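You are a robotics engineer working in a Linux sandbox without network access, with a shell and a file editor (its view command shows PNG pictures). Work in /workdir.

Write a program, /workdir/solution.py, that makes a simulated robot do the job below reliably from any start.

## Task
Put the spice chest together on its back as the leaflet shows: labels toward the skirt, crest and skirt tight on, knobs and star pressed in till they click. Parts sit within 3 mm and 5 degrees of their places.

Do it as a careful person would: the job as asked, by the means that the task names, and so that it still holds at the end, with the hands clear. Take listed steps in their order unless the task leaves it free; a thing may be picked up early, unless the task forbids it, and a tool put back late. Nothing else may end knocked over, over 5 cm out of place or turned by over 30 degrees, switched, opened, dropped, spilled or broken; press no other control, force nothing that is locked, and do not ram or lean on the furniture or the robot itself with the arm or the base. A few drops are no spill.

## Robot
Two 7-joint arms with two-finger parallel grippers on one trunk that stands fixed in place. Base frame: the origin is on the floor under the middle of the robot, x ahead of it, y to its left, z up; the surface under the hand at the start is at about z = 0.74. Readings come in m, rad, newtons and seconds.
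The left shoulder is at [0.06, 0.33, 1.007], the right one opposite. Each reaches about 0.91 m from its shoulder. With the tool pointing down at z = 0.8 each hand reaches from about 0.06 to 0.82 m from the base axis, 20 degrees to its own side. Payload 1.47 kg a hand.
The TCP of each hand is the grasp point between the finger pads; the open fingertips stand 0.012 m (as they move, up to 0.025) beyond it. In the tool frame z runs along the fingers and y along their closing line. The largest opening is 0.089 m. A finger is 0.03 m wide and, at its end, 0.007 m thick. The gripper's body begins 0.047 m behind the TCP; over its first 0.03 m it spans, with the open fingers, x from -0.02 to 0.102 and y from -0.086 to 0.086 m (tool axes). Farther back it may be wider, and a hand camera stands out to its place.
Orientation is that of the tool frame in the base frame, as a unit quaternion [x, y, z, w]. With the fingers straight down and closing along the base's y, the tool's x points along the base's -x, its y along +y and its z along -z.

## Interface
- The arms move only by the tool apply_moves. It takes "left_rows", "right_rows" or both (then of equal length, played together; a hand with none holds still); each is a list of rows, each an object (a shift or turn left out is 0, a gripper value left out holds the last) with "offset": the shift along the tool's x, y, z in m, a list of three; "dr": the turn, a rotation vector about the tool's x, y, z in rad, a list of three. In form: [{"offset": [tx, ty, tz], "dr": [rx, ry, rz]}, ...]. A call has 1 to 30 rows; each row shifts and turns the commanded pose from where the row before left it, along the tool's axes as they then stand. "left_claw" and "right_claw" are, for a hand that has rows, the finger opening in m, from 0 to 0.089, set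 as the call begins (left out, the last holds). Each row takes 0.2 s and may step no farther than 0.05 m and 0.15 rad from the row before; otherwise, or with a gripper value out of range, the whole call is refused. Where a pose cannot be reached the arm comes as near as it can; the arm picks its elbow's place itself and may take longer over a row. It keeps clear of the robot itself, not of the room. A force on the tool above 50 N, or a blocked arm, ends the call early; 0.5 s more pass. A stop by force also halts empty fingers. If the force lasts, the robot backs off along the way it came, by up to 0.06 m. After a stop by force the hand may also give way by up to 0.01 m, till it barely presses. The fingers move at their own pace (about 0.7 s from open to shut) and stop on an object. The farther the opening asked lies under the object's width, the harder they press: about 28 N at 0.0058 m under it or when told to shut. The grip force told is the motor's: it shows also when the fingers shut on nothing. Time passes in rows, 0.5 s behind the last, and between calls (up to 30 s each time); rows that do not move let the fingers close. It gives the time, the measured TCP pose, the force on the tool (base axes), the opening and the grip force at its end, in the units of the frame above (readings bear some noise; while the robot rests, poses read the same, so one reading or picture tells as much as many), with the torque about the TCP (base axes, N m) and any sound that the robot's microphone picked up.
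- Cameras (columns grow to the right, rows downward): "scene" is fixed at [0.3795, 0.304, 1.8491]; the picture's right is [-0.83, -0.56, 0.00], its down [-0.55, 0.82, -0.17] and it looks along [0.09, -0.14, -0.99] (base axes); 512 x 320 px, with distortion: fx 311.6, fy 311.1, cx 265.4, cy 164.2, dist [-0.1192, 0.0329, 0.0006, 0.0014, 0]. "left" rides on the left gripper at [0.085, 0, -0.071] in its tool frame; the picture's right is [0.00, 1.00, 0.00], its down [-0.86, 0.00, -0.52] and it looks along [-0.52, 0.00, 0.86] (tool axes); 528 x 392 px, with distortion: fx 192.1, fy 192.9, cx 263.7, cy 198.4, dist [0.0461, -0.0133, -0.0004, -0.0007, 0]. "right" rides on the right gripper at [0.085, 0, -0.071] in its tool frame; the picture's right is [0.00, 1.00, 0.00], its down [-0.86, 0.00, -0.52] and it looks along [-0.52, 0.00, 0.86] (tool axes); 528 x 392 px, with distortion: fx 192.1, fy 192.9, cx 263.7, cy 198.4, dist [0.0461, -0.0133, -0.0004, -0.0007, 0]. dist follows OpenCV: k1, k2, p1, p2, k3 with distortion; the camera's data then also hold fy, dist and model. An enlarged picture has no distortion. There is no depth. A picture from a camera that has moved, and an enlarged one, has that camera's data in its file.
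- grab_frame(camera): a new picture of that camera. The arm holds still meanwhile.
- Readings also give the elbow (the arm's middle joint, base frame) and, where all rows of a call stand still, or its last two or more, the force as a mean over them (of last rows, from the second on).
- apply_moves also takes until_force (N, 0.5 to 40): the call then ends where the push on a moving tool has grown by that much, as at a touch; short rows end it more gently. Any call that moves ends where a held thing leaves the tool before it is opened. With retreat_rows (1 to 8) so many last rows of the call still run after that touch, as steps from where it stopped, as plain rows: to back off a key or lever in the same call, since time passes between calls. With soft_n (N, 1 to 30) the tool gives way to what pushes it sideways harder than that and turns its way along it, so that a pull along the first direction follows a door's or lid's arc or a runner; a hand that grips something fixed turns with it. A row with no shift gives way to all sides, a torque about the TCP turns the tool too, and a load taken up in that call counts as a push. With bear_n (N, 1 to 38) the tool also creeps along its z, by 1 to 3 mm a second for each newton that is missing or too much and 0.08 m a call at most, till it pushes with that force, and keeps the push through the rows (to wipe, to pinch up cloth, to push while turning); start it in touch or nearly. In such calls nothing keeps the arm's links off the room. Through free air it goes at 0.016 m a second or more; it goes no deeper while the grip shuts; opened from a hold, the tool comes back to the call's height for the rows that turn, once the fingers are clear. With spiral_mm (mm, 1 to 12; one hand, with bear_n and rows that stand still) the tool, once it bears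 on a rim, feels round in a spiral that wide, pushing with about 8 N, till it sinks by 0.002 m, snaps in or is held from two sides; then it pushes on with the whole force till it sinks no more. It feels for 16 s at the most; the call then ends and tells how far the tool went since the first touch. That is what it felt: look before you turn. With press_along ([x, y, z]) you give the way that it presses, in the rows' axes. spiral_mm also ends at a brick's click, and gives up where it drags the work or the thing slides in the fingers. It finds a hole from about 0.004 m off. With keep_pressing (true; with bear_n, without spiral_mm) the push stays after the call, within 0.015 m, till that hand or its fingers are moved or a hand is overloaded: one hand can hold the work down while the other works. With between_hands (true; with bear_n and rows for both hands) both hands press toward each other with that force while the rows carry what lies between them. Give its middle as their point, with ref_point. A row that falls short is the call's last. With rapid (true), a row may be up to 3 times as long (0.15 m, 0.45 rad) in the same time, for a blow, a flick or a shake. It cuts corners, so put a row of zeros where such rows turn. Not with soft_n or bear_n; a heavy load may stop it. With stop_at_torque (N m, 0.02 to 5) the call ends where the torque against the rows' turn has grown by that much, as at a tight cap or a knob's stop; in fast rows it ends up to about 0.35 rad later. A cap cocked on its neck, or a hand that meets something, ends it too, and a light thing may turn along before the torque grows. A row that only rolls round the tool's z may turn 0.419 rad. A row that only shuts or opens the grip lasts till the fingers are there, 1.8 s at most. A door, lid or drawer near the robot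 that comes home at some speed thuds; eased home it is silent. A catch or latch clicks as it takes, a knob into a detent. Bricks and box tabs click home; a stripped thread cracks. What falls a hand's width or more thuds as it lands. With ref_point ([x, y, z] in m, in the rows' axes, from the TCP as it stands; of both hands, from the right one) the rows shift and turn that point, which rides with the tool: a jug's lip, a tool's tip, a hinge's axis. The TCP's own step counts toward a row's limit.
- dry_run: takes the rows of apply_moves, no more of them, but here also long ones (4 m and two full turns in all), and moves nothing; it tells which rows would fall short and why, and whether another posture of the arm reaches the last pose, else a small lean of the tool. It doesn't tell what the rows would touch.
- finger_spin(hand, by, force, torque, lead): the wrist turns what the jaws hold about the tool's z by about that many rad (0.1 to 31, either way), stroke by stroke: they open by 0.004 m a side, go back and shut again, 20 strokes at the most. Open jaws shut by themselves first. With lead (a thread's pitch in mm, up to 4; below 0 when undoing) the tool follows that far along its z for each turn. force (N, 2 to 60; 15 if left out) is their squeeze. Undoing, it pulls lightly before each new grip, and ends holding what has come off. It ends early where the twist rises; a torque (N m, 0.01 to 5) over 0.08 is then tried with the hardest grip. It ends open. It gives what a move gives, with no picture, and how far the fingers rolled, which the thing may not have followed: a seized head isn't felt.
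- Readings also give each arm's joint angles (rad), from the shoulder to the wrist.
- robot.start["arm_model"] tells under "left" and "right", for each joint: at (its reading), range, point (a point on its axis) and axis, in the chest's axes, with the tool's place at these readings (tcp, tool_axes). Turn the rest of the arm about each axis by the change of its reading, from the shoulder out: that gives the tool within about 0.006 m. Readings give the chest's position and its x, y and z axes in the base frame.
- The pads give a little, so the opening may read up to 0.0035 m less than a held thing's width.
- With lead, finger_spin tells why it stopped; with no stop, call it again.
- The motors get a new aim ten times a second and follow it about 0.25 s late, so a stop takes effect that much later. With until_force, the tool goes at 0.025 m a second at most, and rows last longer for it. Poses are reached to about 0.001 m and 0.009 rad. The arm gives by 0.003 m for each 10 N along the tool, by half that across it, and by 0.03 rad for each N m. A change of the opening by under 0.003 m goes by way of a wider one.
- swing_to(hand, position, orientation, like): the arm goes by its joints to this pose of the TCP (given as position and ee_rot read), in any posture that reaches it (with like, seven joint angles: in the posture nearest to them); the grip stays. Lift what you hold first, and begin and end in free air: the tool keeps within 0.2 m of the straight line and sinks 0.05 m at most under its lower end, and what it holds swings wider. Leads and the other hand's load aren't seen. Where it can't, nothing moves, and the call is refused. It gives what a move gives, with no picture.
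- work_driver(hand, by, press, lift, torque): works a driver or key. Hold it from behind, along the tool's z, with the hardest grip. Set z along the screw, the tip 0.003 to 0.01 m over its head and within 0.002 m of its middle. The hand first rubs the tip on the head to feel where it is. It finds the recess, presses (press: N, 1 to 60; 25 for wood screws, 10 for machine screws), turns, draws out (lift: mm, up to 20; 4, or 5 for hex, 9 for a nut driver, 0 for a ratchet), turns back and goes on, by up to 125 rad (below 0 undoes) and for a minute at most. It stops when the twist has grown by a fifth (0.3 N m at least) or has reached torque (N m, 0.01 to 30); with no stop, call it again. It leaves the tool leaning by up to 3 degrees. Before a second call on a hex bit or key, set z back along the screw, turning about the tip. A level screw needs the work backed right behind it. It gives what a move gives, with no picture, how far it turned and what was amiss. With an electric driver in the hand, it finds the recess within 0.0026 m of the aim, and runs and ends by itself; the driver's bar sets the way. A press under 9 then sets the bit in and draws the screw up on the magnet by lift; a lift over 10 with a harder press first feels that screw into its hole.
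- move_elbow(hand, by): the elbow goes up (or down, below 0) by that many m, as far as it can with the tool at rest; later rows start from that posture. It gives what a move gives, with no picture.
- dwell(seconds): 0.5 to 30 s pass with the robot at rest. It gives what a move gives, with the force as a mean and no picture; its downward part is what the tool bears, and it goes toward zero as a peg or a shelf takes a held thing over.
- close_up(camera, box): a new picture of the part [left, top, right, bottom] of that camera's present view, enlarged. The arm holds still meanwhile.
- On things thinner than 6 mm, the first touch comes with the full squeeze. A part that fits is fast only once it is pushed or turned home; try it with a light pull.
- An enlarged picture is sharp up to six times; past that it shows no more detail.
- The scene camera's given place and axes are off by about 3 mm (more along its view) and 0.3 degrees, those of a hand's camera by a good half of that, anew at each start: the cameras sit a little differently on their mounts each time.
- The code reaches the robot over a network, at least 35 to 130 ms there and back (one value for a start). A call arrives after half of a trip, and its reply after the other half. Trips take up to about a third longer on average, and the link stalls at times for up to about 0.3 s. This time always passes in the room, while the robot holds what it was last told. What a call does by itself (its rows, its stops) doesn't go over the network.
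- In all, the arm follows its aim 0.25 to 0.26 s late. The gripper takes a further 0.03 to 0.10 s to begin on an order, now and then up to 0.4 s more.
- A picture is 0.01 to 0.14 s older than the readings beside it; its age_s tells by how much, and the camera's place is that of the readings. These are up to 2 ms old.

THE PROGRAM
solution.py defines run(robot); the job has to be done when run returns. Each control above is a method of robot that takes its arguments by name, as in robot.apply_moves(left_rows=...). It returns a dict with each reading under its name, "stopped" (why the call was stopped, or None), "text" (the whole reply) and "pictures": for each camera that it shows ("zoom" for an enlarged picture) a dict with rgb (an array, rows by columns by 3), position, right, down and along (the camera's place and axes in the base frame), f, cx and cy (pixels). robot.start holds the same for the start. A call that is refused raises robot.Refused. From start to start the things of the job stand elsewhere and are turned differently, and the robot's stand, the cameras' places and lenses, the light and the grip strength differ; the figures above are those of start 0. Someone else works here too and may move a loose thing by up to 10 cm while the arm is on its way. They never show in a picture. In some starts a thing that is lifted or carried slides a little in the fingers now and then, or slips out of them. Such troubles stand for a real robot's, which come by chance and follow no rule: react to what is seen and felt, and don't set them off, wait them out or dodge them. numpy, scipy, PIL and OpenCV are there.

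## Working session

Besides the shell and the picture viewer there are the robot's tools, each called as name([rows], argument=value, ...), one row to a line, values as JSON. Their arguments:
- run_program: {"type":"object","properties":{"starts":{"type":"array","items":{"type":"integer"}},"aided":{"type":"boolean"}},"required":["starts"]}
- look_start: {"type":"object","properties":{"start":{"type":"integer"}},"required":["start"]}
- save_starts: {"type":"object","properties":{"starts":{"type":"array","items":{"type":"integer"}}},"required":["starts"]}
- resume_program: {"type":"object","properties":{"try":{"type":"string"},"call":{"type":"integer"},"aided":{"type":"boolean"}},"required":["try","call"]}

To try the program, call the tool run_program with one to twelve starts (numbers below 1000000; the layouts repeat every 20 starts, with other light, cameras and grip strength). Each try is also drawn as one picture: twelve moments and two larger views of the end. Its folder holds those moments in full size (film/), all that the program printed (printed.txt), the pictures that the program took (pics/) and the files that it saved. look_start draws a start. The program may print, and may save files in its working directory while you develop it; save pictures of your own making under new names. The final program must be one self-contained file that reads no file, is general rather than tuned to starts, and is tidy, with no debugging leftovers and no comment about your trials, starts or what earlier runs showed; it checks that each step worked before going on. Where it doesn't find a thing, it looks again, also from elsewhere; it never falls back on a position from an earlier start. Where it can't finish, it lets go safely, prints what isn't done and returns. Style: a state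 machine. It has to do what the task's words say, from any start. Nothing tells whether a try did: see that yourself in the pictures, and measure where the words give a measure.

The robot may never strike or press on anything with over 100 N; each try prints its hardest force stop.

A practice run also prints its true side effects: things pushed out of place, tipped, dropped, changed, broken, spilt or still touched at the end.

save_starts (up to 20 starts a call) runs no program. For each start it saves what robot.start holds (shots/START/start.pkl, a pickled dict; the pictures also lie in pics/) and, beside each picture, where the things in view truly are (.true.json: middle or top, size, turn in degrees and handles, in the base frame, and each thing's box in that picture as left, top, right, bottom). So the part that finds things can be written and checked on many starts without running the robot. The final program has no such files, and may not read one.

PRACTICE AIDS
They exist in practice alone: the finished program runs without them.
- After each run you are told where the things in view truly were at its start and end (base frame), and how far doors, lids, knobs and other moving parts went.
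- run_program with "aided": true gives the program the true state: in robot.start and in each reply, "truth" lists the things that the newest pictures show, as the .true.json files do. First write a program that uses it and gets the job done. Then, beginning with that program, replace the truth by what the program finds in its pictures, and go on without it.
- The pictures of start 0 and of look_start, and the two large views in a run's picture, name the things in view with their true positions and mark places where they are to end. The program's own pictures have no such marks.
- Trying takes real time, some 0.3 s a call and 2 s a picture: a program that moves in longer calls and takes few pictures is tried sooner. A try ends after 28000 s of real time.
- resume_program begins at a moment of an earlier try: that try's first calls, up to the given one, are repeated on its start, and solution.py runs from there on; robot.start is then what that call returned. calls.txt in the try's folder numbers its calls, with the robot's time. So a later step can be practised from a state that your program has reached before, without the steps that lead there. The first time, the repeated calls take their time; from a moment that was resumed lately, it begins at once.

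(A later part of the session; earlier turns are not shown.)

View /tmp/a.png

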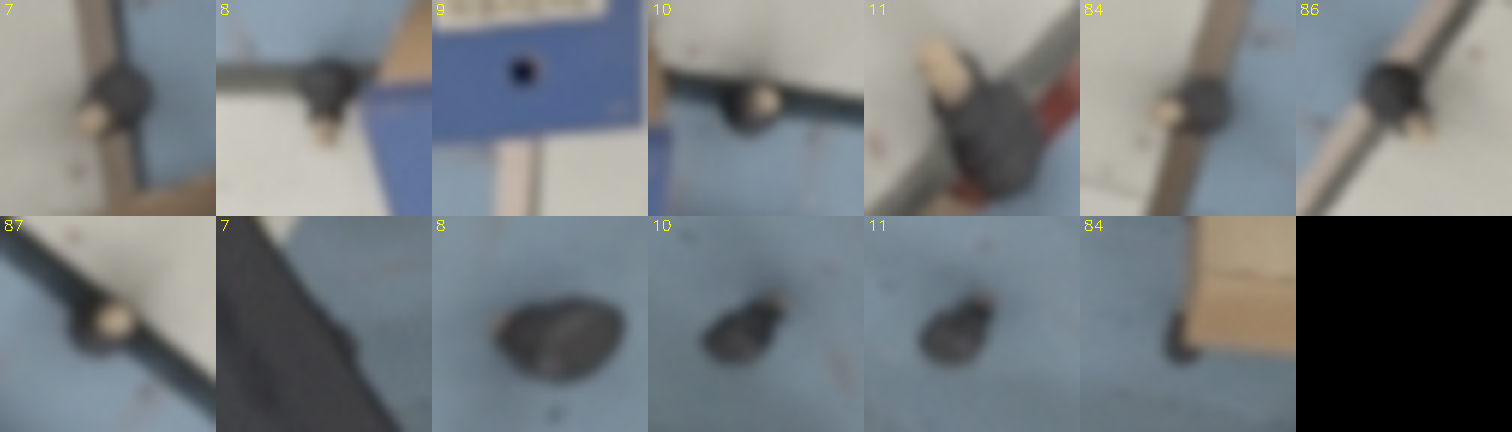

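```bash
cd /workdir && wc -l src/*
```

```text
    27 src/00_head.py
    91 src/10_geometry.py
    70 src/20_kinematics.py
   264 src/30_shapes.py
   325 src/40_vision.py
    64 src/45_calibration.py
   185 src/50_arm.py
   141 src/55_parts.py
   302 src/60_scene.py
   313 src/65_planner.py
    79 src/70_pilot.py
   567 src/80_job.py
  2428 total
```

```bash
cd /workdir && cat src/00_head.py src/10_geometry.py src/20_kinematics.py src/30_shapes.py
```

```text
"""Assembles the spice chest on its back, in the order of the leaflet.

The program is a state machine (class Job). It surveys the table with the hand cameras, fits a
model of every part to the pictures, and then places one part after the other. Each step looks
again before it grips and before it lets go, and is checked before the next one begins.

Units are metres, radians and newtons. A pose is a 4 x 4 matrix in the robot's base frame.
"""
import collections
import contextlib
import enum
import itertools
import re
from dataclasses import dataclass, field
from typing import NamedTuple

import cv2
import numpy as np
from scipy import ndimage
from scipy.optimize import least_squares
from scipy.spatial import ConvexHull
from scipy.spatial.transform import Rotation

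MM = 0.001
DEG = np.pi / 180
TABLE = 0.74
X, Y, Z = np.eye(3)


# ---------------------------------------------------------------------------------------------
# Geometry
# ---------------------------------------------------------------------------------------------

def pose(position=(0, 0, 0), rotation=np.eye(3)):
    """Pose or poses from positions (..., 3) and rotation matrices (..., 3, 3)."""
    position, rotation = np.asarray(position, float), np.asarray(rotation, float)
    result = np.zeros(np.broadcast_shapes(position.shape[:-1], rotation.shape[:-2]) + (4, 4))
    result[..., :3, :3], result[..., :3, 3], result[..., 3, 3] = rotation, position, 1
    return result


def shift(x=0.0, y=0.0, z=0.0):
    return pose(np.stack(np.broadcast_arrays(x, y, z), -1))


def turn(axis, angle):
    """Pose or poses that turn about a unit axis through the origin."""
    angle = np.asarray(angle, float)[..., None, None]
    cross = np.cross(np.eye(3), axis)
    return pose(rotation=np.eye(3) + np.sin(angle) * cross + (1 - np.cos(angle)) * cross @ cross)


def twist(vector):
    """Pose or poses from six numbers: a shift and a rotation vector."""
    vector = np.asarray(vector, float)
    rotation = Rotation.from_rotvec(vector[..., 3:].reshape(-1, 3)).as_matrix()
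    return pose(vector[..., :3], rotation.reshape(vector.shape[:-1] + (3, 3)))


def untwist(frame):
    vector = Rotation.from_matrix(frame[..., :3, :3].reshape(-1, 3, 3)).as_rotvec()
    return np.concatenate([frame[..., :3, 3], vector.reshape(frame.shape[:-2] + (3,))], -1)


def inverse(frame):
    back = np.swapaxes(frame[..., :3, :3], -1, -2)
    return pose(-(back @ frame[..., :3, 3:])[..., 0], back)


def rotate(frame, vectors):
    return vectors @ np.swapaxes(frame[..., :3, :3], -1, -2)


def place(frame, points):
    """Points (n, 3) of a frame, or of many frames, in the frame's parent."""
    return rotate(frame, points) + frame[..., None, :3, 3]


def product(*stacks):
    """All products of one pose from each stack, as one stack."""
    result = np.eye(4)[None]
    for stack in stacks:
        result = (result[:, None] @ np.reshape(stack, (1, -1, 4, 4))).reshape(-1, 4, 4)
    return result


def norm(vectors):
    return np.linalg.norm(vectors, axis=-1)


def unit(vectors):
    return vectors / np.maximum(norm(vectors), 1e-12)[..., None]


def wrap(angle):
    return (angle + np.pi) % (2 * np.pi) - np.pi


def round_the_clock(count):
    return turn(Z, np.arange(count) * 2 * np.pi / count)


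def raised(frame, height):
    return shift(z=height) @ frame


def apart(a, b):
    """Distance and angle between poses."""
    trace = np.einsum('...ij,...ij->...', a[..., :3, :3], b[..., :3, :3])
    return norm(a[..., :3, 3] - b[..., :3, 3]), np.arccos(np.clip((trace - 1) / 2, -1, 1))


def lean(frame):
    """Angle between a frame's z axis and the vertical."""
    return np.arccos(np.clip(frame[..., 2, 2], -1, 1))


DOWN = turn(X, np.pi)


# ---------------------------------------------------------------------------------------------
# Kinematics
# ---------------------------------------------------------------------------------------------

class Chain:
    """Forward and inverse kinematics of one arm, for stacks of postures or poses."""

    JOINT_MARGIN = 0.15
    WRIST_REACH = 0.638

    def __init__(self, start, side):
        model = start['arm_model'][side]
        chest = pose(start['chest position'], np.transpose(start['chest axes']))
        self.at = np.array(model['at'])
        self.limits = np.array(model['range']).T
        self.points = place(chest, np.array(model['point']))
        self.axes = unit(rotate(chest, np.array(model['axis'])))
        axes = Rotation.from_matrix(np.transpose(model['tool_axes'])).as_matrix()
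        self.tool = chest @ pose(model['tcp'], axes)
        self.shoulder = self.points[0]
        self.sense = np.sign(self.axes[0, 2])

    def forward(self, joints):
        """Tool poses, and the points and axes of all joints."""
        frame, points, axes = np.eye(4), [], []
        for i, (point, axis) in enumerate(zip(self.points, self.axes)):
            frame = frame @ pose(point) @ turn(axis, joints[..., i] - self.at[i]) @ pose(-point)
            points.append(frame[..., :3, :3] @ point + frame[..., :3, 3])
            axes.append(frame[..., :3, :3] @ axis)
        return frame @ self.tool, np.stack(points, -2), np.stack(axes, -2)

    def stretch(self, tools):
        """Rough distance from the shoulder to the wrist, as a share of what the arm can span."""
        along = tools[..., :3, 2]
        flange = tools[..., :3, 3] - 0.247 * along - self.shoulder
        forearm = unit(flange) - 0.35 * Z
        outward = unit(forearm - np.sum(forearm * along, -1, keepdims=True) * along)
        return norm(flange - 0.076 * outward) / self.WRIST_REACH

    def solve(self, tools):
        """Postures with the elbow up for a stack of tool poses, and which of them are good."""
        offset = tools[:, :3, 3] - self.shoulder
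        azimuth = np.arctan2(offset[:, 1], offset[:, 0])
        side = tools[:, :3, 1]
        yaw = np.arctan2(side[:, 0], -side[:, 1])
        outward = np.sum(tools[:, :2, 2] * unit(offset[:, :2]), -1)
        joints = np.zeros((len(tools), 7))
        joints[:, 0] = self.sense * azimuth
        joints[:, 3] = 1.2
        joints[:, 5] = 1.2 - 1.5 * np.arcsin(np.clip(outward, -1, 1))
        joints[:, 6] = -self.sense * wrap(yaw - azimuth)
        upright = np.array([0, 0, 0.5, 0, 0.15, 0, 0])
        for step in range(22):
            tool, points, axes = self.forward(joints)
            spin = untwist(tools @ inverse(tool))[:, 3:]
            error = np.concatenate([tools[:, :3, 3] - tool[:, :3, 3], 0.3 * spin], -1)
            rows = np.concatenate([np.cross(axes, tool[:, None, :3, 3] - points), 0.3 * axes], -1)
            columns = np.swapaxes(rows, 1, 2)
            pull = -upright * joints * (step < 16)
            wanted = error[..., None] - columns @ pull[..., None]
            change = pull + (rows @ np.linalg.solve(columns @ rows + 1e-4 * np.eye(6), wanted))[..., 0]
            joints += change / np.maximum(1, np.abs(change).max(-1, keepdims=True) / 0.4)
        joints[:, 6] = wrap(joints[:, 6])
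        inside = (joints > self.limits[0] + self.JOINT_MARGIN) & (joints < self.limits[1] - self.JOINT_MARGIN)
        span = norm(points[:, 4] - self.shoulder)
        good = (inside.all(-1) & (norm(error) < 0.5 * MM) & (span < self.WRIST_REACH) & (span > 0.19)
                & (np.abs(joints[:, 2]) < 0.9) & (np.abs(joints[:, 4]) < 1.9))
        return joints, good


# ---------------------------------------------------------------------------------------------
# Shapes: everything is a union of convex solids, written down in millimetres
# ---------------------------------------------------------------------------------------------

class Solid:
    """The convex hull of some points. A decal is only a mark on another solid's surface."""

    def __init__(self, points, colour, decal=False):
        self.hull = ConvexHull(np.asarray(points, float) * MM)
        self.planes = np.unique(self.hull.equations.round(6), axis=0)
        self.colour, self.decal = colour, decal

    def moved(self, frame):
        return Solid(place(frame, self.hull.points) / MM, self.colour, self.decal)

    def contains(self, points):
        return (points @ self.planes[:, :3].T + self.planes[:, 3] < 1e-6).all(-1)

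    def edges(self, spacing):
        """Rows of point, tangent and the normals of the two faces that meet there."""
        hull, rows = self.hull, []
        for face, neighbours in enumerate(hull.neighbors):
            for corner, other in enumerate(neighbours):
                first, second = hull.equations[[face, other], :3]
                if face < other and first @ second < 0.9999:
                    a, b = hull.points[np.delete(hull.simplices[face], corner)]
                    count = int(norm(b - a) / spacing + 0.7)
                    rows += [[a + (b - a) * (i + 0.5) / count, unit(b - a), first, second] for i in range(count)]
        return np.reshape(rows, (-1, 4, 3))

    def faces(self, area, random):
        """Rows of point and normal, each for that much of the surface."""
        corners = self.hull.points[self.hull.simplices]
        sizes = norm(np.cross(corners[:, 1] - corners[:, 0], corners[:, 2] - corners[:, 0])) / 2
        face = np.searchsorted(np.cumsum(sizes), np.arange(area / 2, sizes.sum(), area))
        points = np.einsum('nk,nkj->nj', random.dirichlet(np.ones(3), len(face)), corners[face])
        return np.stack([points, self.hull.equations[face, :3]], 1)


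def box(x, y, z, colour, decal=False):
    """A box from three ranges; a single number stands for the range from minus to plus that."""
    ranges = [(-r, r) if np.isscalar(r) else r for r in (x, y, z)]
    return Solid(list(itertools.product(*ranges)), colour, decal)


def prism(outline, z, colour):
    return Solid([(x, y, height) for x, y in outline for height in z], colour)


def lathe(profile, colour, centre=(0, 0, 0), axes=(X, Y, Z), sides=20, decal=False):
    """A solid of revolution from (radius, height) pairs."""
    angles = np.arange(sides) * 2 * np.pi / sides
    points = [(r * np.cos(a), r * np.sin(a), height) for r, height in profile for a in angles]
    return Solid(np.array(points) @ np.array(axes) + centre, colour, decal)


def hole(x, y, z, radius):
    return lathe([(radius, 0), (radius, 0.2)], 'any', (x, y, z), sides=10, decal=True)


class Body:
    """A union of solids that rays can be cast at."""

    def __init__(self, solids):
        bulk = [solid for solid in solids if not solid.decal]
        self.planes = np.concatenate([solid.planes for solid in bulk]).astype(np.float32)
        self.first_plane = np.cumsum([0] + [len(solid.planes) for solid in bulk[:-1]])
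        self.tints = np.array([COLOUR[solid.colour] for solid in bulk])
        points = np.concatenate([solid.hull.points for solid in bulk])
        self.corners = points[ConvexHull(points).vertices]
        self.middle = (points.min(0) + points.max(0)) / 2
        self.radius = norm(points - self.middle).max()

    def pierce(self, origins, directions, margin=0.0):
        """Where each ray enters each solid (grown by the margin); infinite where it misses."""
        normals = self.planes[:, :3].T
        height = np.float32(origins) @ normals + (self.planes[:, 3] - np.float32(margin))
        rate = np.float32(directions) @ normals
        rate = np.where(np.abs(rate) < 1e-7, np.float32(1e-7), rate)
        at = -height / rate
        enter = np.maximum.reduceat(np.where(rate < 0, at, -np.inf), self.first_plane, -1)
        leave = np.minimum.reduceat(np.where(rate > 0, at, np.inf), self.first_plane, -1)
        return np.where((enter < leave) & (leave > 0), enter, np.inf)

    def shows(self, points, eye):
        """Which points of its surface the body doesn't hide from the eye."""
        return np.isinf(self.pierce(points, eye - points, -0.15 * MM)).all(-1)


class Shape(Body):
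    """A body with the samples that it is recognised by. Its first solid has its main colour."""

    def __init__(self, solids, spacing):
        super().__init__(solids)
        self.solids, self.spacing, self.colour = solids, spacing, solids[0].colour
        random = np.random.default_rng(0)
        area = sum(solid.hull.area for solid in solids) / 500
        edges, faces = [], []
        for solid in solids:
            others = [other for other in solids if other is not solid]

            def in_the_open(points):
                return ~np.any([other.contains(points) for other in others] + [np.zeros(len(points), bool)], 0)

            rows = solid.edges(spacing * MM)
            point, _, first, second = np.swapaxes(rows, 0, 1)
            edges.append(rows[in_the_open(point + 0.1 * MM * (first - 0.3 * second))
                              & in_the_open(point + 0.1 * MM * (second - 0.3 * first))])
            rows = solid.faces(area, random)
            faces.append(rows[in_the_open(rows[:, 0] + 0.1 * MM * rows[:, 1])])
        tints = [COLOUR[solid.colour] for solid in solids]
        self.edges, self.edge_tints = np.concatenate(edges), np.repeat(tints, [len(rows) for rows in edges])
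        self.faces, self.face_tints = np.concatenate(faces), np.repeat(tints, [len(rows) for rows in faces])
        self.sharp = np.sum(self.edges[:, 2] * self.edges[:, 3], -1) < 0.9
        self.heart = self.faces[self.face_tints == COLOUR[self.colour], 0].mean(0)

    def joined(self, pieces):
        """This shape together with others, given as pairs of shape and pose."""
        return Shape(self.solids + [solid.moved(frame) for shape, frame in pieces for solid in shape.solids],
                     self.spacing)


# Colours as (log brightness, log red over green, log blue over green), less those of the table
# top: mean and spread.
PALETTE = {
    'table': ((-0.15, 0.00, 0.00), (0.35, 0.045, 0.045)),
    'dark': ((-0.95, 0.19, -0.11), (0.30, 0.060, 0.060)),
    'wood': ((-0.10, 0.40, -0.44), (0.35, 0.060, 0.090)),
    'red': ((-0.50, 1.00, -0.19), (0.30, 0.150, 0.100)),
    'yellow': ((-0.15, 0.44, -0.97), (0.30, 0.070, 0.150)),
    'green': ((-0.27, -0.04, -0.36), (0.30, 0.060, 0.070)),
    'blue': ((-0.42, -0.11, 0.32), (0.30, 0.080, 0.080)),
    'cream': ((0.30, 0.21, -0.20), (0.30, 0.050, 0.075)),
    'brown': ((-0.48, 0.47, -0.35), (0.25, 0.060, 0.060)),
}
COLOUR = {name: index for index, name in enumerate([*PALETTE, 'any'])}

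CASE_TOP = 62 * MM
CASE_FLOOR = 6 * MM
CASE_SIDE, CASE_INSIDE = 65 * MM, 50 * MM
GROOVE = 31.7 * MM
CELL_X, CELL_Y = 63.4 * MM, 26.5 * MM
DRAWER_HEIGHT = 68 * MM
BOARD_THICKNESS = 16 * MM
PEG = 8 * MM


def case_shape():
    solids = [box(102.5, 65, (0, 6), 'dark')]
    for s in (-1, 1):
        solids += [box(102.5, (53 * s, 65 * s), (6, 62), 'dark'), box((94.8 * s, 102.5 * s), 53, (6, 62), 'dark')]
        solids += [box(x, (50 * s, 53 * s), (6, 61.7), 'dark') for x in ((-94.8, -35.1), 28.3, (35.1, 94.8))]
        solids += [box((91.8 * s, 94.8 * s), y, (6, 61.7), 'dark') for y in ((-50, -3.4), (3.4, 50))]
    return Shape(solids, 6)


def long_divider_shape():
    teeth = [box(x, 3, (28, 56), 'wood') for x in ((-94, -35.3), 28.1, (35.3, 94))]
    return Shape([box(94, 3, (0, 28), 'wood')] + teeth, 4)


def short_divider_shape():
    legs = [box((3.5 * s, 53 * s), 3, (0, 28), 'wood') for s in (-1, 1)]
    return Shape([box(53, 3, (28, 56), 'wood')] + legs, 3)


CREST_OUTLINE = [(0, 56), (5, 55.4), (10, 53.9), (20, 49), (40, 35), (50, 29), (60, 25), (68, 24), (80, 26.3),
                 (102.5, 31.2)]
SKIRT_OUTLINE = [(0, 33.8), (5, 31.3), (15, 24.5), (20, 22), (27, 21), (40, 22.3), (60, 26.5), (80, 32), (92, 34.3),
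                 (102.5, 35)]


def board_shape(profile, marks=()):
    """A crest or skirt from one half of its outline; the origin is mid the edge with the dowels."""
    outline = [(-x, y) for x, y in profile[:0:-1]] + profile
    strips = [prism([(a[0], 0), (b[0], 0), b, a], (0, 16), 'dark') for a, b in zip(outline, outline[1:])]
    dowels = [lathe([(3.1, 0), (3.1, 8.5), (2, 10)], 'wood', (x, 0, 8), (X, Z, -Y), sides=12) for x in (-64, 64)]
    return Shape(strips + dowels + list(marks), 4)


def drawer_shape(colour):
    """A drawer on its back, with the label toward its -y."""
    tray = [(s * (27.9 - inset), y, z) for s in (-1, 1) for inset, z in ((2.2, 0), (0, 4.5), (0, 56))
            for y in (-22.7 + inset, 20.7 - inset)]
    rails = [box((24 * s, 27.9 * s), (20.7, 22.7), (12, 56), 'wood') for s in (-1, 1)]
    marks = [box(20, (-22.2, -11.2), (68, 68.2), 'cream', decal=True), hole(0, 4, 68, 5)]
    return Shape([box(30, 25, (56, 68), colour), Solid(tray, 'wood')] + rails + marks, 3)


def peg_solid():
    return lathe([(2.3, 0), (3.4, 1.5), (3.4, 8)], 'wood', sides=12)


def knob_shape():
    head = lathe([(5.5, 12.5), (9.7, 16), (9.7, 24.5), (6, 28)], 'dark')
    return Shape([head, lathe([(6.75, 8), (5.5, 12.5)], 'dark'), peg_solid()], 1.5)


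def star_shape():
    outline = [(r * np.sin(a), r * np.cos(a)) for r, a in zip([21, 9.5] * 5, np.arange(10) * 36 * DEG)]
    points = [prism([outline[i - 1], outline[i], outline[i + 1]], (8, 20), 'cream') for i in range(0, 10, 2)]
    return Shape([prism(outline[1::2], (8, 20), 'cream')] + points + [peg_solid()], 1.8)


RACK_SLOTS = (44, 0, -44)


def rack_shape():
    rails = [box(40, (slot + 3.5 * s, slot + 11 * s), (8, 22), 'wood') for slot in RACK_SLOTS for s in (-1, 1)]
    return Shape([box(40, 58, (0, 8), 'wood')] + rails, 6)


STAND_HOLES = [(0, 75)] + [(x, y) for y in (8, -40, -88) for x in (25, -25)]
STAND_TOP = 18 * MM


def stand_shape():
    return Shape([box(42, 110, (0, 18), 'wood')] + [hole(x, y, 18, 4) for x, y in STAND_HOLES], 4)


def fingertip(width):
    """How far the fingertips stand beyond the TCP at that opening."""
    return np.sqrt(0.056 ** 2 - (width / 2 - 0.009) ** 2) - 0.031


def finger_solids(width):
    pad, tip = width / 2 / MM, fingertip(width) / MM
    solids = []
    for s in (-1, 1):
        knuckle = [(x, s * y, z) for x in (-11, 11) for y in (pad, pad + 17) for z in (tip - 55, tip - 40)]
        link = [(x, s * y, z) for x in (-14, 14) for y, z in ((50 + 0.82 * pad, tip - 63), (50 + 0.82 * pad, tip - 75), (30, -70))]
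        solids += [box(16, (s * pad, s * (pad + 7)), (tip - 40, tip), 'any'),
                   box(7.5, (s * pad, s * (pad + 13)), (tip - 45, tip - 10), 'any'), Solid(knuckle + link, 'any')]
    return solids


def palm_solids():
    return [box(21, 50, (-75, -47), 'any'), box(34, 52, (-150, -75), 'any'), box((68, 103), 18, (-90, -53), 'any'),
            box((30, 100), 20, (-150, -90), 'any'), lathe([(45, -150), (48, -290)], 'any', sides=8)]


class Hand(Body):
    """The gripper with its camera at one opening, and points on it for checking clearances."""

    known = {}

    def __init__(self, width):
        fingers, palm = finger_solids(width), palm_solids()
        super().__init__(fingers + palm)
        self.finger_points = self.wire(fingers, 6 * MM)
        self.palm_points = self.wire(palm, 18 * MM)

    @staticmethod
    def wire(solids, spacing):
        return np.concatenate([np.r_[solid.edges(spacing)[:, 0], solid.hull.points] for solid in solids])

    @classmethod
    def at(cls, width):
        key = round(width / MM)
        if key not in cls.known:
            cls.known[key] = cls(key * MM)
        return cls.known[key]
```

```bash
cd /workdir && cat src/40_vision.py src/45_calibration.py
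```

```text
# ---------------------------------------------------------------------------------------------
# Vision
# ---------------------------------------------------------------------------------------------

TONE_LOW, TONE_STEP, TONE_BINS = np.array([-2.2, -0.5, -1.5]), np.array([0.1, 0.03, 0.035]), (32, 62, 62)


def colour_table():
    """For each bin of tones: how well it agrees with each colour of the palette, from -1 to 1."""
    tones = TONE_LOW + (np.indices(TONE_BINS).reshape(3, -1).T + 0.5) * TONE_STEP
    distance = np.stack([norm((tones - mean) / spread) for mean, spread in PALETTE.values()], -1)
    nearest = np.minimum(distance.min(-1, keepdims=True), 3.5)
    agreement = np.clip(1 - (distance - nearest) / 1.2, -1, 1)
    return np.c_[agreement, np.zeros(len(tones))].astype(np.float32)


AGREEMENT = colour_table()


def tones_of(rgb):
    mix = np.array([[1 / 3, 1 / 3, 1 / 3], [1, -1, 0], [0, -1, 1]], np.float32)
    return cv2.transform(np.log(rgb.astype(np.float32) + 6), mix)


def sample(image, pixels):
    """Interpolated values of an image at pixels (n, m, 2)."""
    return cv2.remap(image, np.float32(pixels), None, cv2.INTER_LINEAR, borderMode=cv2.BORDER_REPLICATE)


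@dataclass(eq=False)
class Lens:
    """What is learnt about a camera: how it really sits on its mount, and how it sees the table top."""
    error: np.ndarray = field(default_factory=lambda: np.eye(4))
    table: np.ndarray = field(default_factory=lambda: np.array([4.7, -0.17, 0.09]))


class View:
    """One picture with its camera, and the hands and their loads as they stood at the time."""

    COARSE = 4

    def __init__(self, picture, lens):
        self.rgb, self.lens = picture['rgb'], lens
        self.hands, self.loads = [], {}
        axes = np.c_[picture['right'], picture['down'], picture['along']]
        self.given = pose(picture['position'], Rotation.from_matrix(axes).as_matrix())
        self.focal = np.array([picture['f'], picture.get('fy', picture['f'])])
        self.centre = np.array([picture['cx'], picture['cy']])
        self.distortion = np.array(picture.get('dist', np.zeros(5)), float)
        self.size = np.array(self.rgb.shape[1::-1])
        self.cache = {}

    @property
    def frame(self):
        return self.given @ self.lens.error

    def remember(self, key, make):
        if key not in self.cache:
            self.cache[key] = make()
        return self.cache[key]

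    def project(self, points):
        """Pixels of points, and which of them lie in the picture."""
        frame = self.frame
        local = (points - frame[:3, 3]) @ frame[:3, :3]
        depth = np.maximum(local[..., 2], 1e-3)
        x, y = np.clip(local[..., 0] / depth, -1.6, 1.6), np.clip(local[..., 1] / depth, -1.6, 1.6)
        if self.distortion.any():
            k1, k2, p1, p2, k3 = self.distortion
            r = x * x + y * y
            gain = 1 + r * (k1 + r * (k2 + r * k3)) + 2 * (p1 * y + p2 * x)
            x, y = x * gain + p2 * r, y * gain + p1 * r
        u, v = x * self.focal[0] + self.centre[0], y * self.focal[1] + self.centre[1]
        inside = (local[..., 2] > 0.02) & (u > 1) & (v > 1) & (u < self.size[0] - 2) & (v < self.size[1] - 2)
        return np.stack([u, v], -1), inside

    def local_rays(self, pixels):
        matrix = np.array([[self.focal[0], 0, self.centre[0]], [0, self.focal[1], self.centre[1]], [0, 0, 1]])
        flat = cv2.undistortPoints(np.reshape(pixels, (-1, 1, 2)).astype(float), matrix, self.distortion)
        return unit(np.c_[flat[:, 0], np.ones(len(flat))]).reshape(np.shape(pixels)[:-1] + (3,))

    def grain(self, point):
        """The size of a pixel at that point."""
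        return abs((point - self.frame[:3, 3]) @ self.frame[:3, 2]) / self.focal[0]

    def tones(self):
        return cv2.GaussianBlur(tones_of(self.rgb), (0, 0), 0.7)

    def table_tones(self, expected, tolerance):
        """The tones of those pixels that probably show the table top."""
        tones = tones_of(self.rgb[:self.size[1] * 3 // 4:5, ::5]).reshape(-1, 3)
        return tones[(np.abs(tones - expected) < (0.9, tolerance, tolerance)).all(-1)]

    def bins(self):
        """Each pixel's row in the table of colours."""
        def make():
            table = self.table_tones(self.lens.table, 0.06)
            level = np.percentile(table[:, 0], 60) if len(table) > 400 else self.lens.table[0]
            reference = np.r_[np.clip(level, self.lens.table[0] - 0.2, self.lens.table[0] + 0.4), self.lens.table[1:]]
            index = ((self.tones() - np.float32(reference + TONE_LOW)) / np.float32(TONE_STEP)).astype(np.int32)
            return np.ravel_multi_index(np.moveaxis(index, -1, 0), TONE_BINS, mode='clip').astype(np.int32)
        return self.remember('bins', make)

    def layer(self, body, frame):
        """A coarse rendering of one body: its window in the picture, distances and colours."""
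        def make():
            grid = np.stack(np.meshgrid(*[np.arange(0, n, self.COARSE) + 1.5 for n in self.size]), -1)
            rays = self.remember('rays', lambda: np.float32(self.local_rays(grid)))
            eye = inverse(frame) @ self.frame
            towards = (body.middle - eye[:3, 3]) @ eye[:3, :3]
            cone = np.sqrt(1 - (body.radius / norm(towards)) ** 2) if norm(towards) > body.radius else -1
            cells = np.flatnonzero(rays @ unit(towards) > cone)
            hits = body.pierce(eye[:3, 3], rotate(eye, rays.reshape(-1, 3)[cells]))
            hits[hits < 0] = np.inf
            met = np.isfinite(hits).any(-1)
            return cells[met], hits[met].min(-1), body.tints[hits[met].argmin(-1)]
        return self.remember((body, (inverse(frame) @ self.frame).tobytes()), make)

    def backdrop(self, others):
        """Coarse pictures of the distance to, and the colour of, the robot and other known things."""
        shape = tuple(-(-self.size[::-1] // self.COARSE))
        distance, tint = np.full(shape, 9.0, np.float32), np.full(shape, -1)
        for body, frame in self.hands + others:
            cells, near, colours = self.layer(body, frame)
            front = near < distance.flat[cells]
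            distance.flat[cells[front]], tint.flat[cells[front]] = near[front], colours[front]
        return cv2.erode(distance, np.ones((3, 3), np.uint8)), tint


class Edges(NamedTuple):
    """Points on a shape's edges, and for each the edges that a picture shows near to it."""
    points: np.ndarray
    across: np.ndarray          # the way across the edge
    offsets: np.ndarray         # distances along that way
    strength: np.ndarray        # how clear an edge lies at each distance
    outline: np.ndarray         # whether the point is on an outline
    grain: np.ndarray           # the size of a pixel there

    @classmethod
    def join(cls, many):
        return cls(*map(np.concatenate, zip(*many)))

    def motions(self, centre, axes):
        """How each point moves across its edge with shifts along, and turns about, axes through a centre."""
        return np.c_[self.across @ axes, np.cross(self.points - centre, self.across) @ axes]

    def settle(self, motions, reach, slack, change):
        """The step of some numbers, which should stay within about the slack, that brings the points onto edges.

        Also tells how well each point then lies on one. The numbers have already moved by the change.
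        """
        finest, step = np.maximum(0.3 * MM, 0.55 * self.grain), np.zeros(len(slack))
        for share in (0.7, 0.5, 0.35, 0.25, 0.15, 0.1, 0.1):
            miss = self.offsets - (motions @ step)[:, None]
            pull = self.strength * np.exp(-0.5 * (miss / np.maximum(share * reach, finest)[:, None]) ** 2)
            mass = pull.sum(-1) + 1e-9
            weight = mass / (mass + 0.3) * np.where(self.outline, 1, 0.5) / (3 * finest) ** 2
            step += np.linalg.solve(motions.T @ (weight[:, None] * motions) + np.diag(slack ** -2.0),
                                    motions.T @ (weight * np.sum(pull * miss, -1) / mass) - (change + step) / slack ** 2)
        return step, np.max(self.strength * np.exp(-0.5 * (miss / (1.6 * finest[:, None])) ** 2), -1)


class Sight:
    """A view as it is used to find one thing among known others."""

    def __init__(self, view, others):
        self.view, self.eye = view, view.frame[:3, 3]
        self.distance, self.tint = view.backdrop(others)

    def lookup(self, points):
        """For points: pixel rows and columns, whether they can be seen, and the colour known behind."""
        pixels, inside = self.view.project(points)
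        column, row = np.moveaxis(np.where(inside[..., None], pixels + 0.5, 0).astype(int), -1, 0)
        cell = row // View.COARSE, column // View.COARSE
        return row, column, inside & (norm(points - self.eye) < self.distance[cell] + 4 * MM), self.tint[cell]

    def agreement(self, points, tints):
        """How well the colours at points agree with those given, and where that says anything."""
        row, column, seen, behind = self.lookup(points)
        telling = seen & (behind != tints)
        return AGREEMENT[self.view.bins()[row, column], tints] * telling, telling

    def coverage(self, shape, poses):
        """For each pose, roughly: the agreeing less the disagreeing share of the surface."""
        eyes = place(inverse(poses), self.eye[None])
        faces, tints = shape.faces[::3], shape.face_tints[::3]
        facing = np.maximum(np.sum(unit(eyes - shape.middle) * faces[:, 1], -1), 0)
        return np.average(self.agreement(place(poses, faces[:, 0]), tints)[0], -1, facing + 1e-6)

    def visible_edges(self, shape, frame):
        """The edge samples that the shape doesn't hide itself, and which of all are on an outline."""
        eye = place(inverse(frame), self.eye[None])[0]
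        point, tangent, first, second = np.swapaxes(shape.edges, 0, 1)
        outline = np.sum((eye - point) * first, -1) * np.sum((eye - point) * second, -1) < 0
        chosen = np.flatnonzero((outline | shape.sharp) & (norm(np.cross(unit(eye - point), tangent)) > 0.3))
        return chosen[shape.shows(point[chosen], eye)], outline

    def probes(self, shape, frame):
        """Points of the shape that should show a colour (weight over 0) and points round it that should not."""
        eye = place(inverse(frame), self.eye[None])[0]
        facing = np.sum(unit(eye - shape.faces[:, 0]) * shape.faces[:, 1], -1)
        faces = np.flatnonzero(facing > 0.1)
        faces = faces[shape.shows(shape.faces[faces, 0], eye)]
        edges, outline = self.visible_edges(shape, frame)
        edges = edges[outline[edges]][::2]
        point, tangent, first, second = np.swapaxes(shape.edges[edges], 0, 1)
        out = unit(np.cross(point - eye, tangent))
        out *= np.sign(np.sum(out * (first + second), -1, keepdims=True)) * (1.2 * MM + 0.02 * shape.radius)
        rim = np.isinf(shape.pierce(eye, point + out - eye)).all(-1)
        band = np.full(rim.sum(), 0.5 / max(rim.sum(), 1))
        return (np.concatenate([shape.faces[faces, 0], (point - out)[rim], (point + out)[rim]]),
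                np.concatenate([shape.face_tints[faces], shape.edge_tints[edges][rim], shape.edge_tints[edges][rim]]),
                np.concatenate([facing[faces] / facing[faces].sum(), band, -band]))

    def colour_match(self, shape, frame):
        """The agreeing less the disagreeing share of the visible surface, and the share that tells anything."""
        points, tints, weights = self.probes(shape, frame)
        agreement, telling = self.agreement(place(frame, points), tints)
        return agreement @ np.maximum(weights, 0) / 1.5, telling @ np.maximum(weights, 0) / 1.5

    def edge_profiles(self, shape, frame, reach):
        """The shape's visible edges with what the picture shows across them; None if there are hardly any."""
        chosen, outline = self.visible_edges(shape, frame)
        world, tangent = place(frame, shape.edges[:, 0]), shape.edges[:, 1]
        chosen = chosen[self.lookup(world[chosen])[2]]
        if len(chosen) < 6:
            return None
        world, tangent = world[chosen], rotate(frame, tangent[chosen])
        across = unit(np.cross(world - self.eye, tangent))
        grain = max(self.view.grain(world.mean(0)), reach / 14)
        offsets = np.linspace(-1, 1, 41) * (reach + 2 * grain)
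        line = world[:, None] + offsets[:, None] * across[:, None]
        tones = self.view.remember('tones', self.view.tones)
        profile = np.mean([sample(tones, self.view.project(line + s * grain * tangent[:, None])[0])
                           for s in (-0.8, 0.8)], 0)
        width = 0.6 * grain / (offsets[1] - offsets[0])
        slope = ndimage.gaussian_filter1d(profile, width, axis=1, order=1, mode='nearest') * 3.5 * width
        step = norm(slope * (1, 1.6, 1.6))
        peak = (step >= ndimage.maximum_filter1d(step, 3, axis=1)) & (np.abs(offsets) < offsets[-1] - grain)
        strength = peak * step ** 2 / (step ** 2 + 0.07 ** 2)
        rise, bend = np.gradient(step, axis=1), np.diff(step, 2, axis=1, prepend=0, append=0)
        fine = np.clip(-rise / np.minimum(bend, -1e-6), -0.5, 0.5) * (offsets[1] - offsets[0])
        return Edges(world, across, offsets + fine, strength, outline[chosen], np.full(len(chosen), grain))


@dataclass
class Fit:
    """A pose, with how well the pictures bear it out."""
    frame: np.ndarray
    outline: float = 0.0        # the share of its edges that were found
    colour: float = 0.0         # the agreement of its colours
    pinned: float = 0.0         # the share of its edges found, counting those that fix the pose

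    @property
    def merit(self):
        return self.outline + 0.4 * self.colour

    @property
    def good(self):
        return self.outline > 0.5 and self.colour > -0.15 and self.merit > 0.73

    @property
    def sure(self):
        """Good enough for a thing that wasn't expected there."""
        return self.outline > 0.55 and self.colour > 0.2 and self.merit > 0.78


CONVINCING = 0.97


def about(centre, axes, change):
    """The motion that shifts and turns by the change, in these axes and about this centre."""
    pivot = pose(centre, axes)
    return pivot @ twist(change) @ inverse(pivot)


def fit_edges(shape, frame, sights, axes, slack, reaches=(4 * MM, 1.5 * MM)):
    """Moves a pose, by about the slack (six numbers in those axes), till the shape's edges lie on the pictures'."""
    start, change = frame, np.zeros(6)
    centre = place(start, shape.middle[None])[0]
    for reach in reaches:
        profiles = [found for found in (sight.edge_profiles(shape, frame, reach) for sight in sights) if found]
        if not profiles:
            return Fit(start)
        edges = Edges.join(profiles)
        motions = edges.motions(centre, axes)
        step, found = edges.settle(motions, reach, slack, change)
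        change += step
        frame = about(centre, axes, change) @ start
    agreeing, telling = np.sum([sight.colour_match(shape, frame) for sight in sights], 0)
    return Fit(frame, np.average(found, weights=np.where(edges.outline, 1, 0.3)), agreeing / (telling + 0.05),
               np.average(found, weights=norm(motions * slack) ** 2))


def distinct(shape, poses, scores, count, spacing):
    """The best of the poses, leaving out those that bring the shape near to where a better one has it."""
    marks = place(poses, shape.middle + shape.radius * np.array([X, Y, Z, -X]) * 0.7)
    chosen, scores = [], scores.copy()
    while len(chosen) < count and np.isfinite(scores.max()):
        chosen.append(scores.argmax())
        scores[norm(marks - marks[chosen[-1]]).max(-1) < spacing] = -np.inf
    return poses[chosen]


def match_colours(shape, poses, sights, axes, free, step, count):
    """Climbs from the best of the poses, along three free motions, to where the colours agree most."""
    moves = np.zeros((27, 6))
    moves[:, free] = list(itertools.product((0, -1, 1), repeat=3))
    moves[:, 3:] /= shape.radius
    steps = step * 0.65 ** np.arange(max(2, np.log(0.9 * MM / step) / np.log(0.65)))
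    rough = np.sum([sight.coverage(shape, poses) for sight in sights], 0)
    peaks, heights = [], []
    for frame in distinct(shape, poses, rough, 2 * count, 1.5 * step):
        for i, size in enumerate(steps):
            if i % 3 == 0:
                probes = [sight.probes(shape, frame) for sight in sights]
            tried = about(place(frame, shape.middle[None])[0], axes, moves * size) @ frame
            scores = np.sum([sight.agreement(place(tried, points), tints)[0] @ weights
                             for sight, (points, tints, weights) in zip(sights, probes)], 0)
            frame = tried[scores.argmax()]
        peaks.append(frame)
        heights.append(scores.max())
    return distinct(shape, np.array(peaks), np.array(heights), count, 3 * MM)


def learn_table_colour(lens, views):
    for tolerance in (0.15, 0.08, 0.05):
        tones = np.concatenate([view.table_tones(lens.table, tolerance) for view in views])
        if len(tones) > 1000:
            lens.table = np.median(tones, 0)


def table_matches(views):
    """Marks on the table top found in two views each: rows of the two views' numbers and the two pixels."""
    half, search = 13, 15
    middle = np.mean([view.frame[:2, 3] for view in views], 0)
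    steps = np.arange(-380, 380) * MM
    plane = np.stack(np.broadcast_arrays(middle[0] + steps, middle[1] + steps[:, None], TABLE), -1)
    photos, masks = [], []
    for view in views:
        pixels = view.project(plane)[0]
        light = sample(view.tones()[..., 0], pixels)
        photos.append(cv2.GaussianBlur(light, (0, 0), 1.0) - cv2.GaussianBlur(light, (0, 0), 4.0))
        steep = norm(plane[..., :2] - view.frame[:2, 3]) < 1.3 * (view.frame[2, 3] - TABLE)
        bare = np.uint8((Sight(view, []).agreement(plane, COLOUR['table'])[0] > 0) & steep)
        bare = cv2.morphologyEx(bare, cv2.MORPH_CLOSE, np.ones((9, 9), np.uint8))
        bare[:half + search], bare[-half - search:], bare[:, :half + search], bare[:, -half - search:] = 0, 0, 0, 0
        masks.append(cv2.erode(bare, np.ones((2 * half + 7,) * 2, np.uint8)))
    matches = []
    for a, b in itertools.permutations(range(len(views)), 2):
        marks = cv2.goodFeaturesToTrack(photos[a], 40, 0.03, 14, mask=masks[a] & masks[b], blockSize=9)
        for u, v in [] if marks is None else marks[:, 0].astype(int):
            reach = half + search
            likeness = cv2.matchTemplate(photos[b][v - reach:v + reach + 1, u - reach:u + reach + 1],
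                                         photos[a][v - half:v + half + 1, u - half:u + half + 1], cv2.TM_CCOEFF_NORMED)
            row, column = np.unravel_index(likeness.argmax(), likeness.shape)
            if likeness.max() < 0.7 or not (0 < row < 2 * search and 0 < column < 2 * search):
                continue
            lines = likeness[row, column - 1:column + 2], likeness[row - 1:row + 2, column]
            fine = [(low - high) / (2 * (low - 2 * top + high) - 1e-9) for low, top, high in lines]
            moved = plane[v, u] + np.r_[np.array([column, row]) - search + fine, 0] * MM
            matches.append([a, b, *views[a].project(plane[v, u])[0], *views[b].project(moved)[0]])
    return np.reshape(matches, (-1, 6))


def calibrate(lens, views):
    """Finds how a hand camera sits on its mount, so that its views agree about the table top."""
    learn_table_colour(lens, views)
    matches = table_matches(views)
    if len(matches) < 30:
        return
    given = np.array([view.given for view in views])[matches[:, :2].astype(int)]
    rays = np.array([[views[int(a)].local_rays(pixels[:2]), views[int(b)].local_rays(pixels[2:])]
                     for a, b, *pixels in matches])

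    def disagreement(error):
        frames = given @ twist(error * MM)
        way = np.einsum('...ij,...j->...i', frames[..., :3, :3], rays)
        spots = frames[..., :2, 3] + way[..., :2] * (TABLE - frames[..., 2, 3:]) / way[..., 2:]
        return np.r_[(spots[:, 0] - spots[:, 1]).ravel() / MM, 0.05 * error]

    error = np.zeros(6)
    for scale in (2.0, 0.35):
        error = least_squares(disagreement, error, loss='cauchy', f_scale=scale).x
    lens.error = twist(error * MM)
    for view in views:
        view.cache.clear()
```

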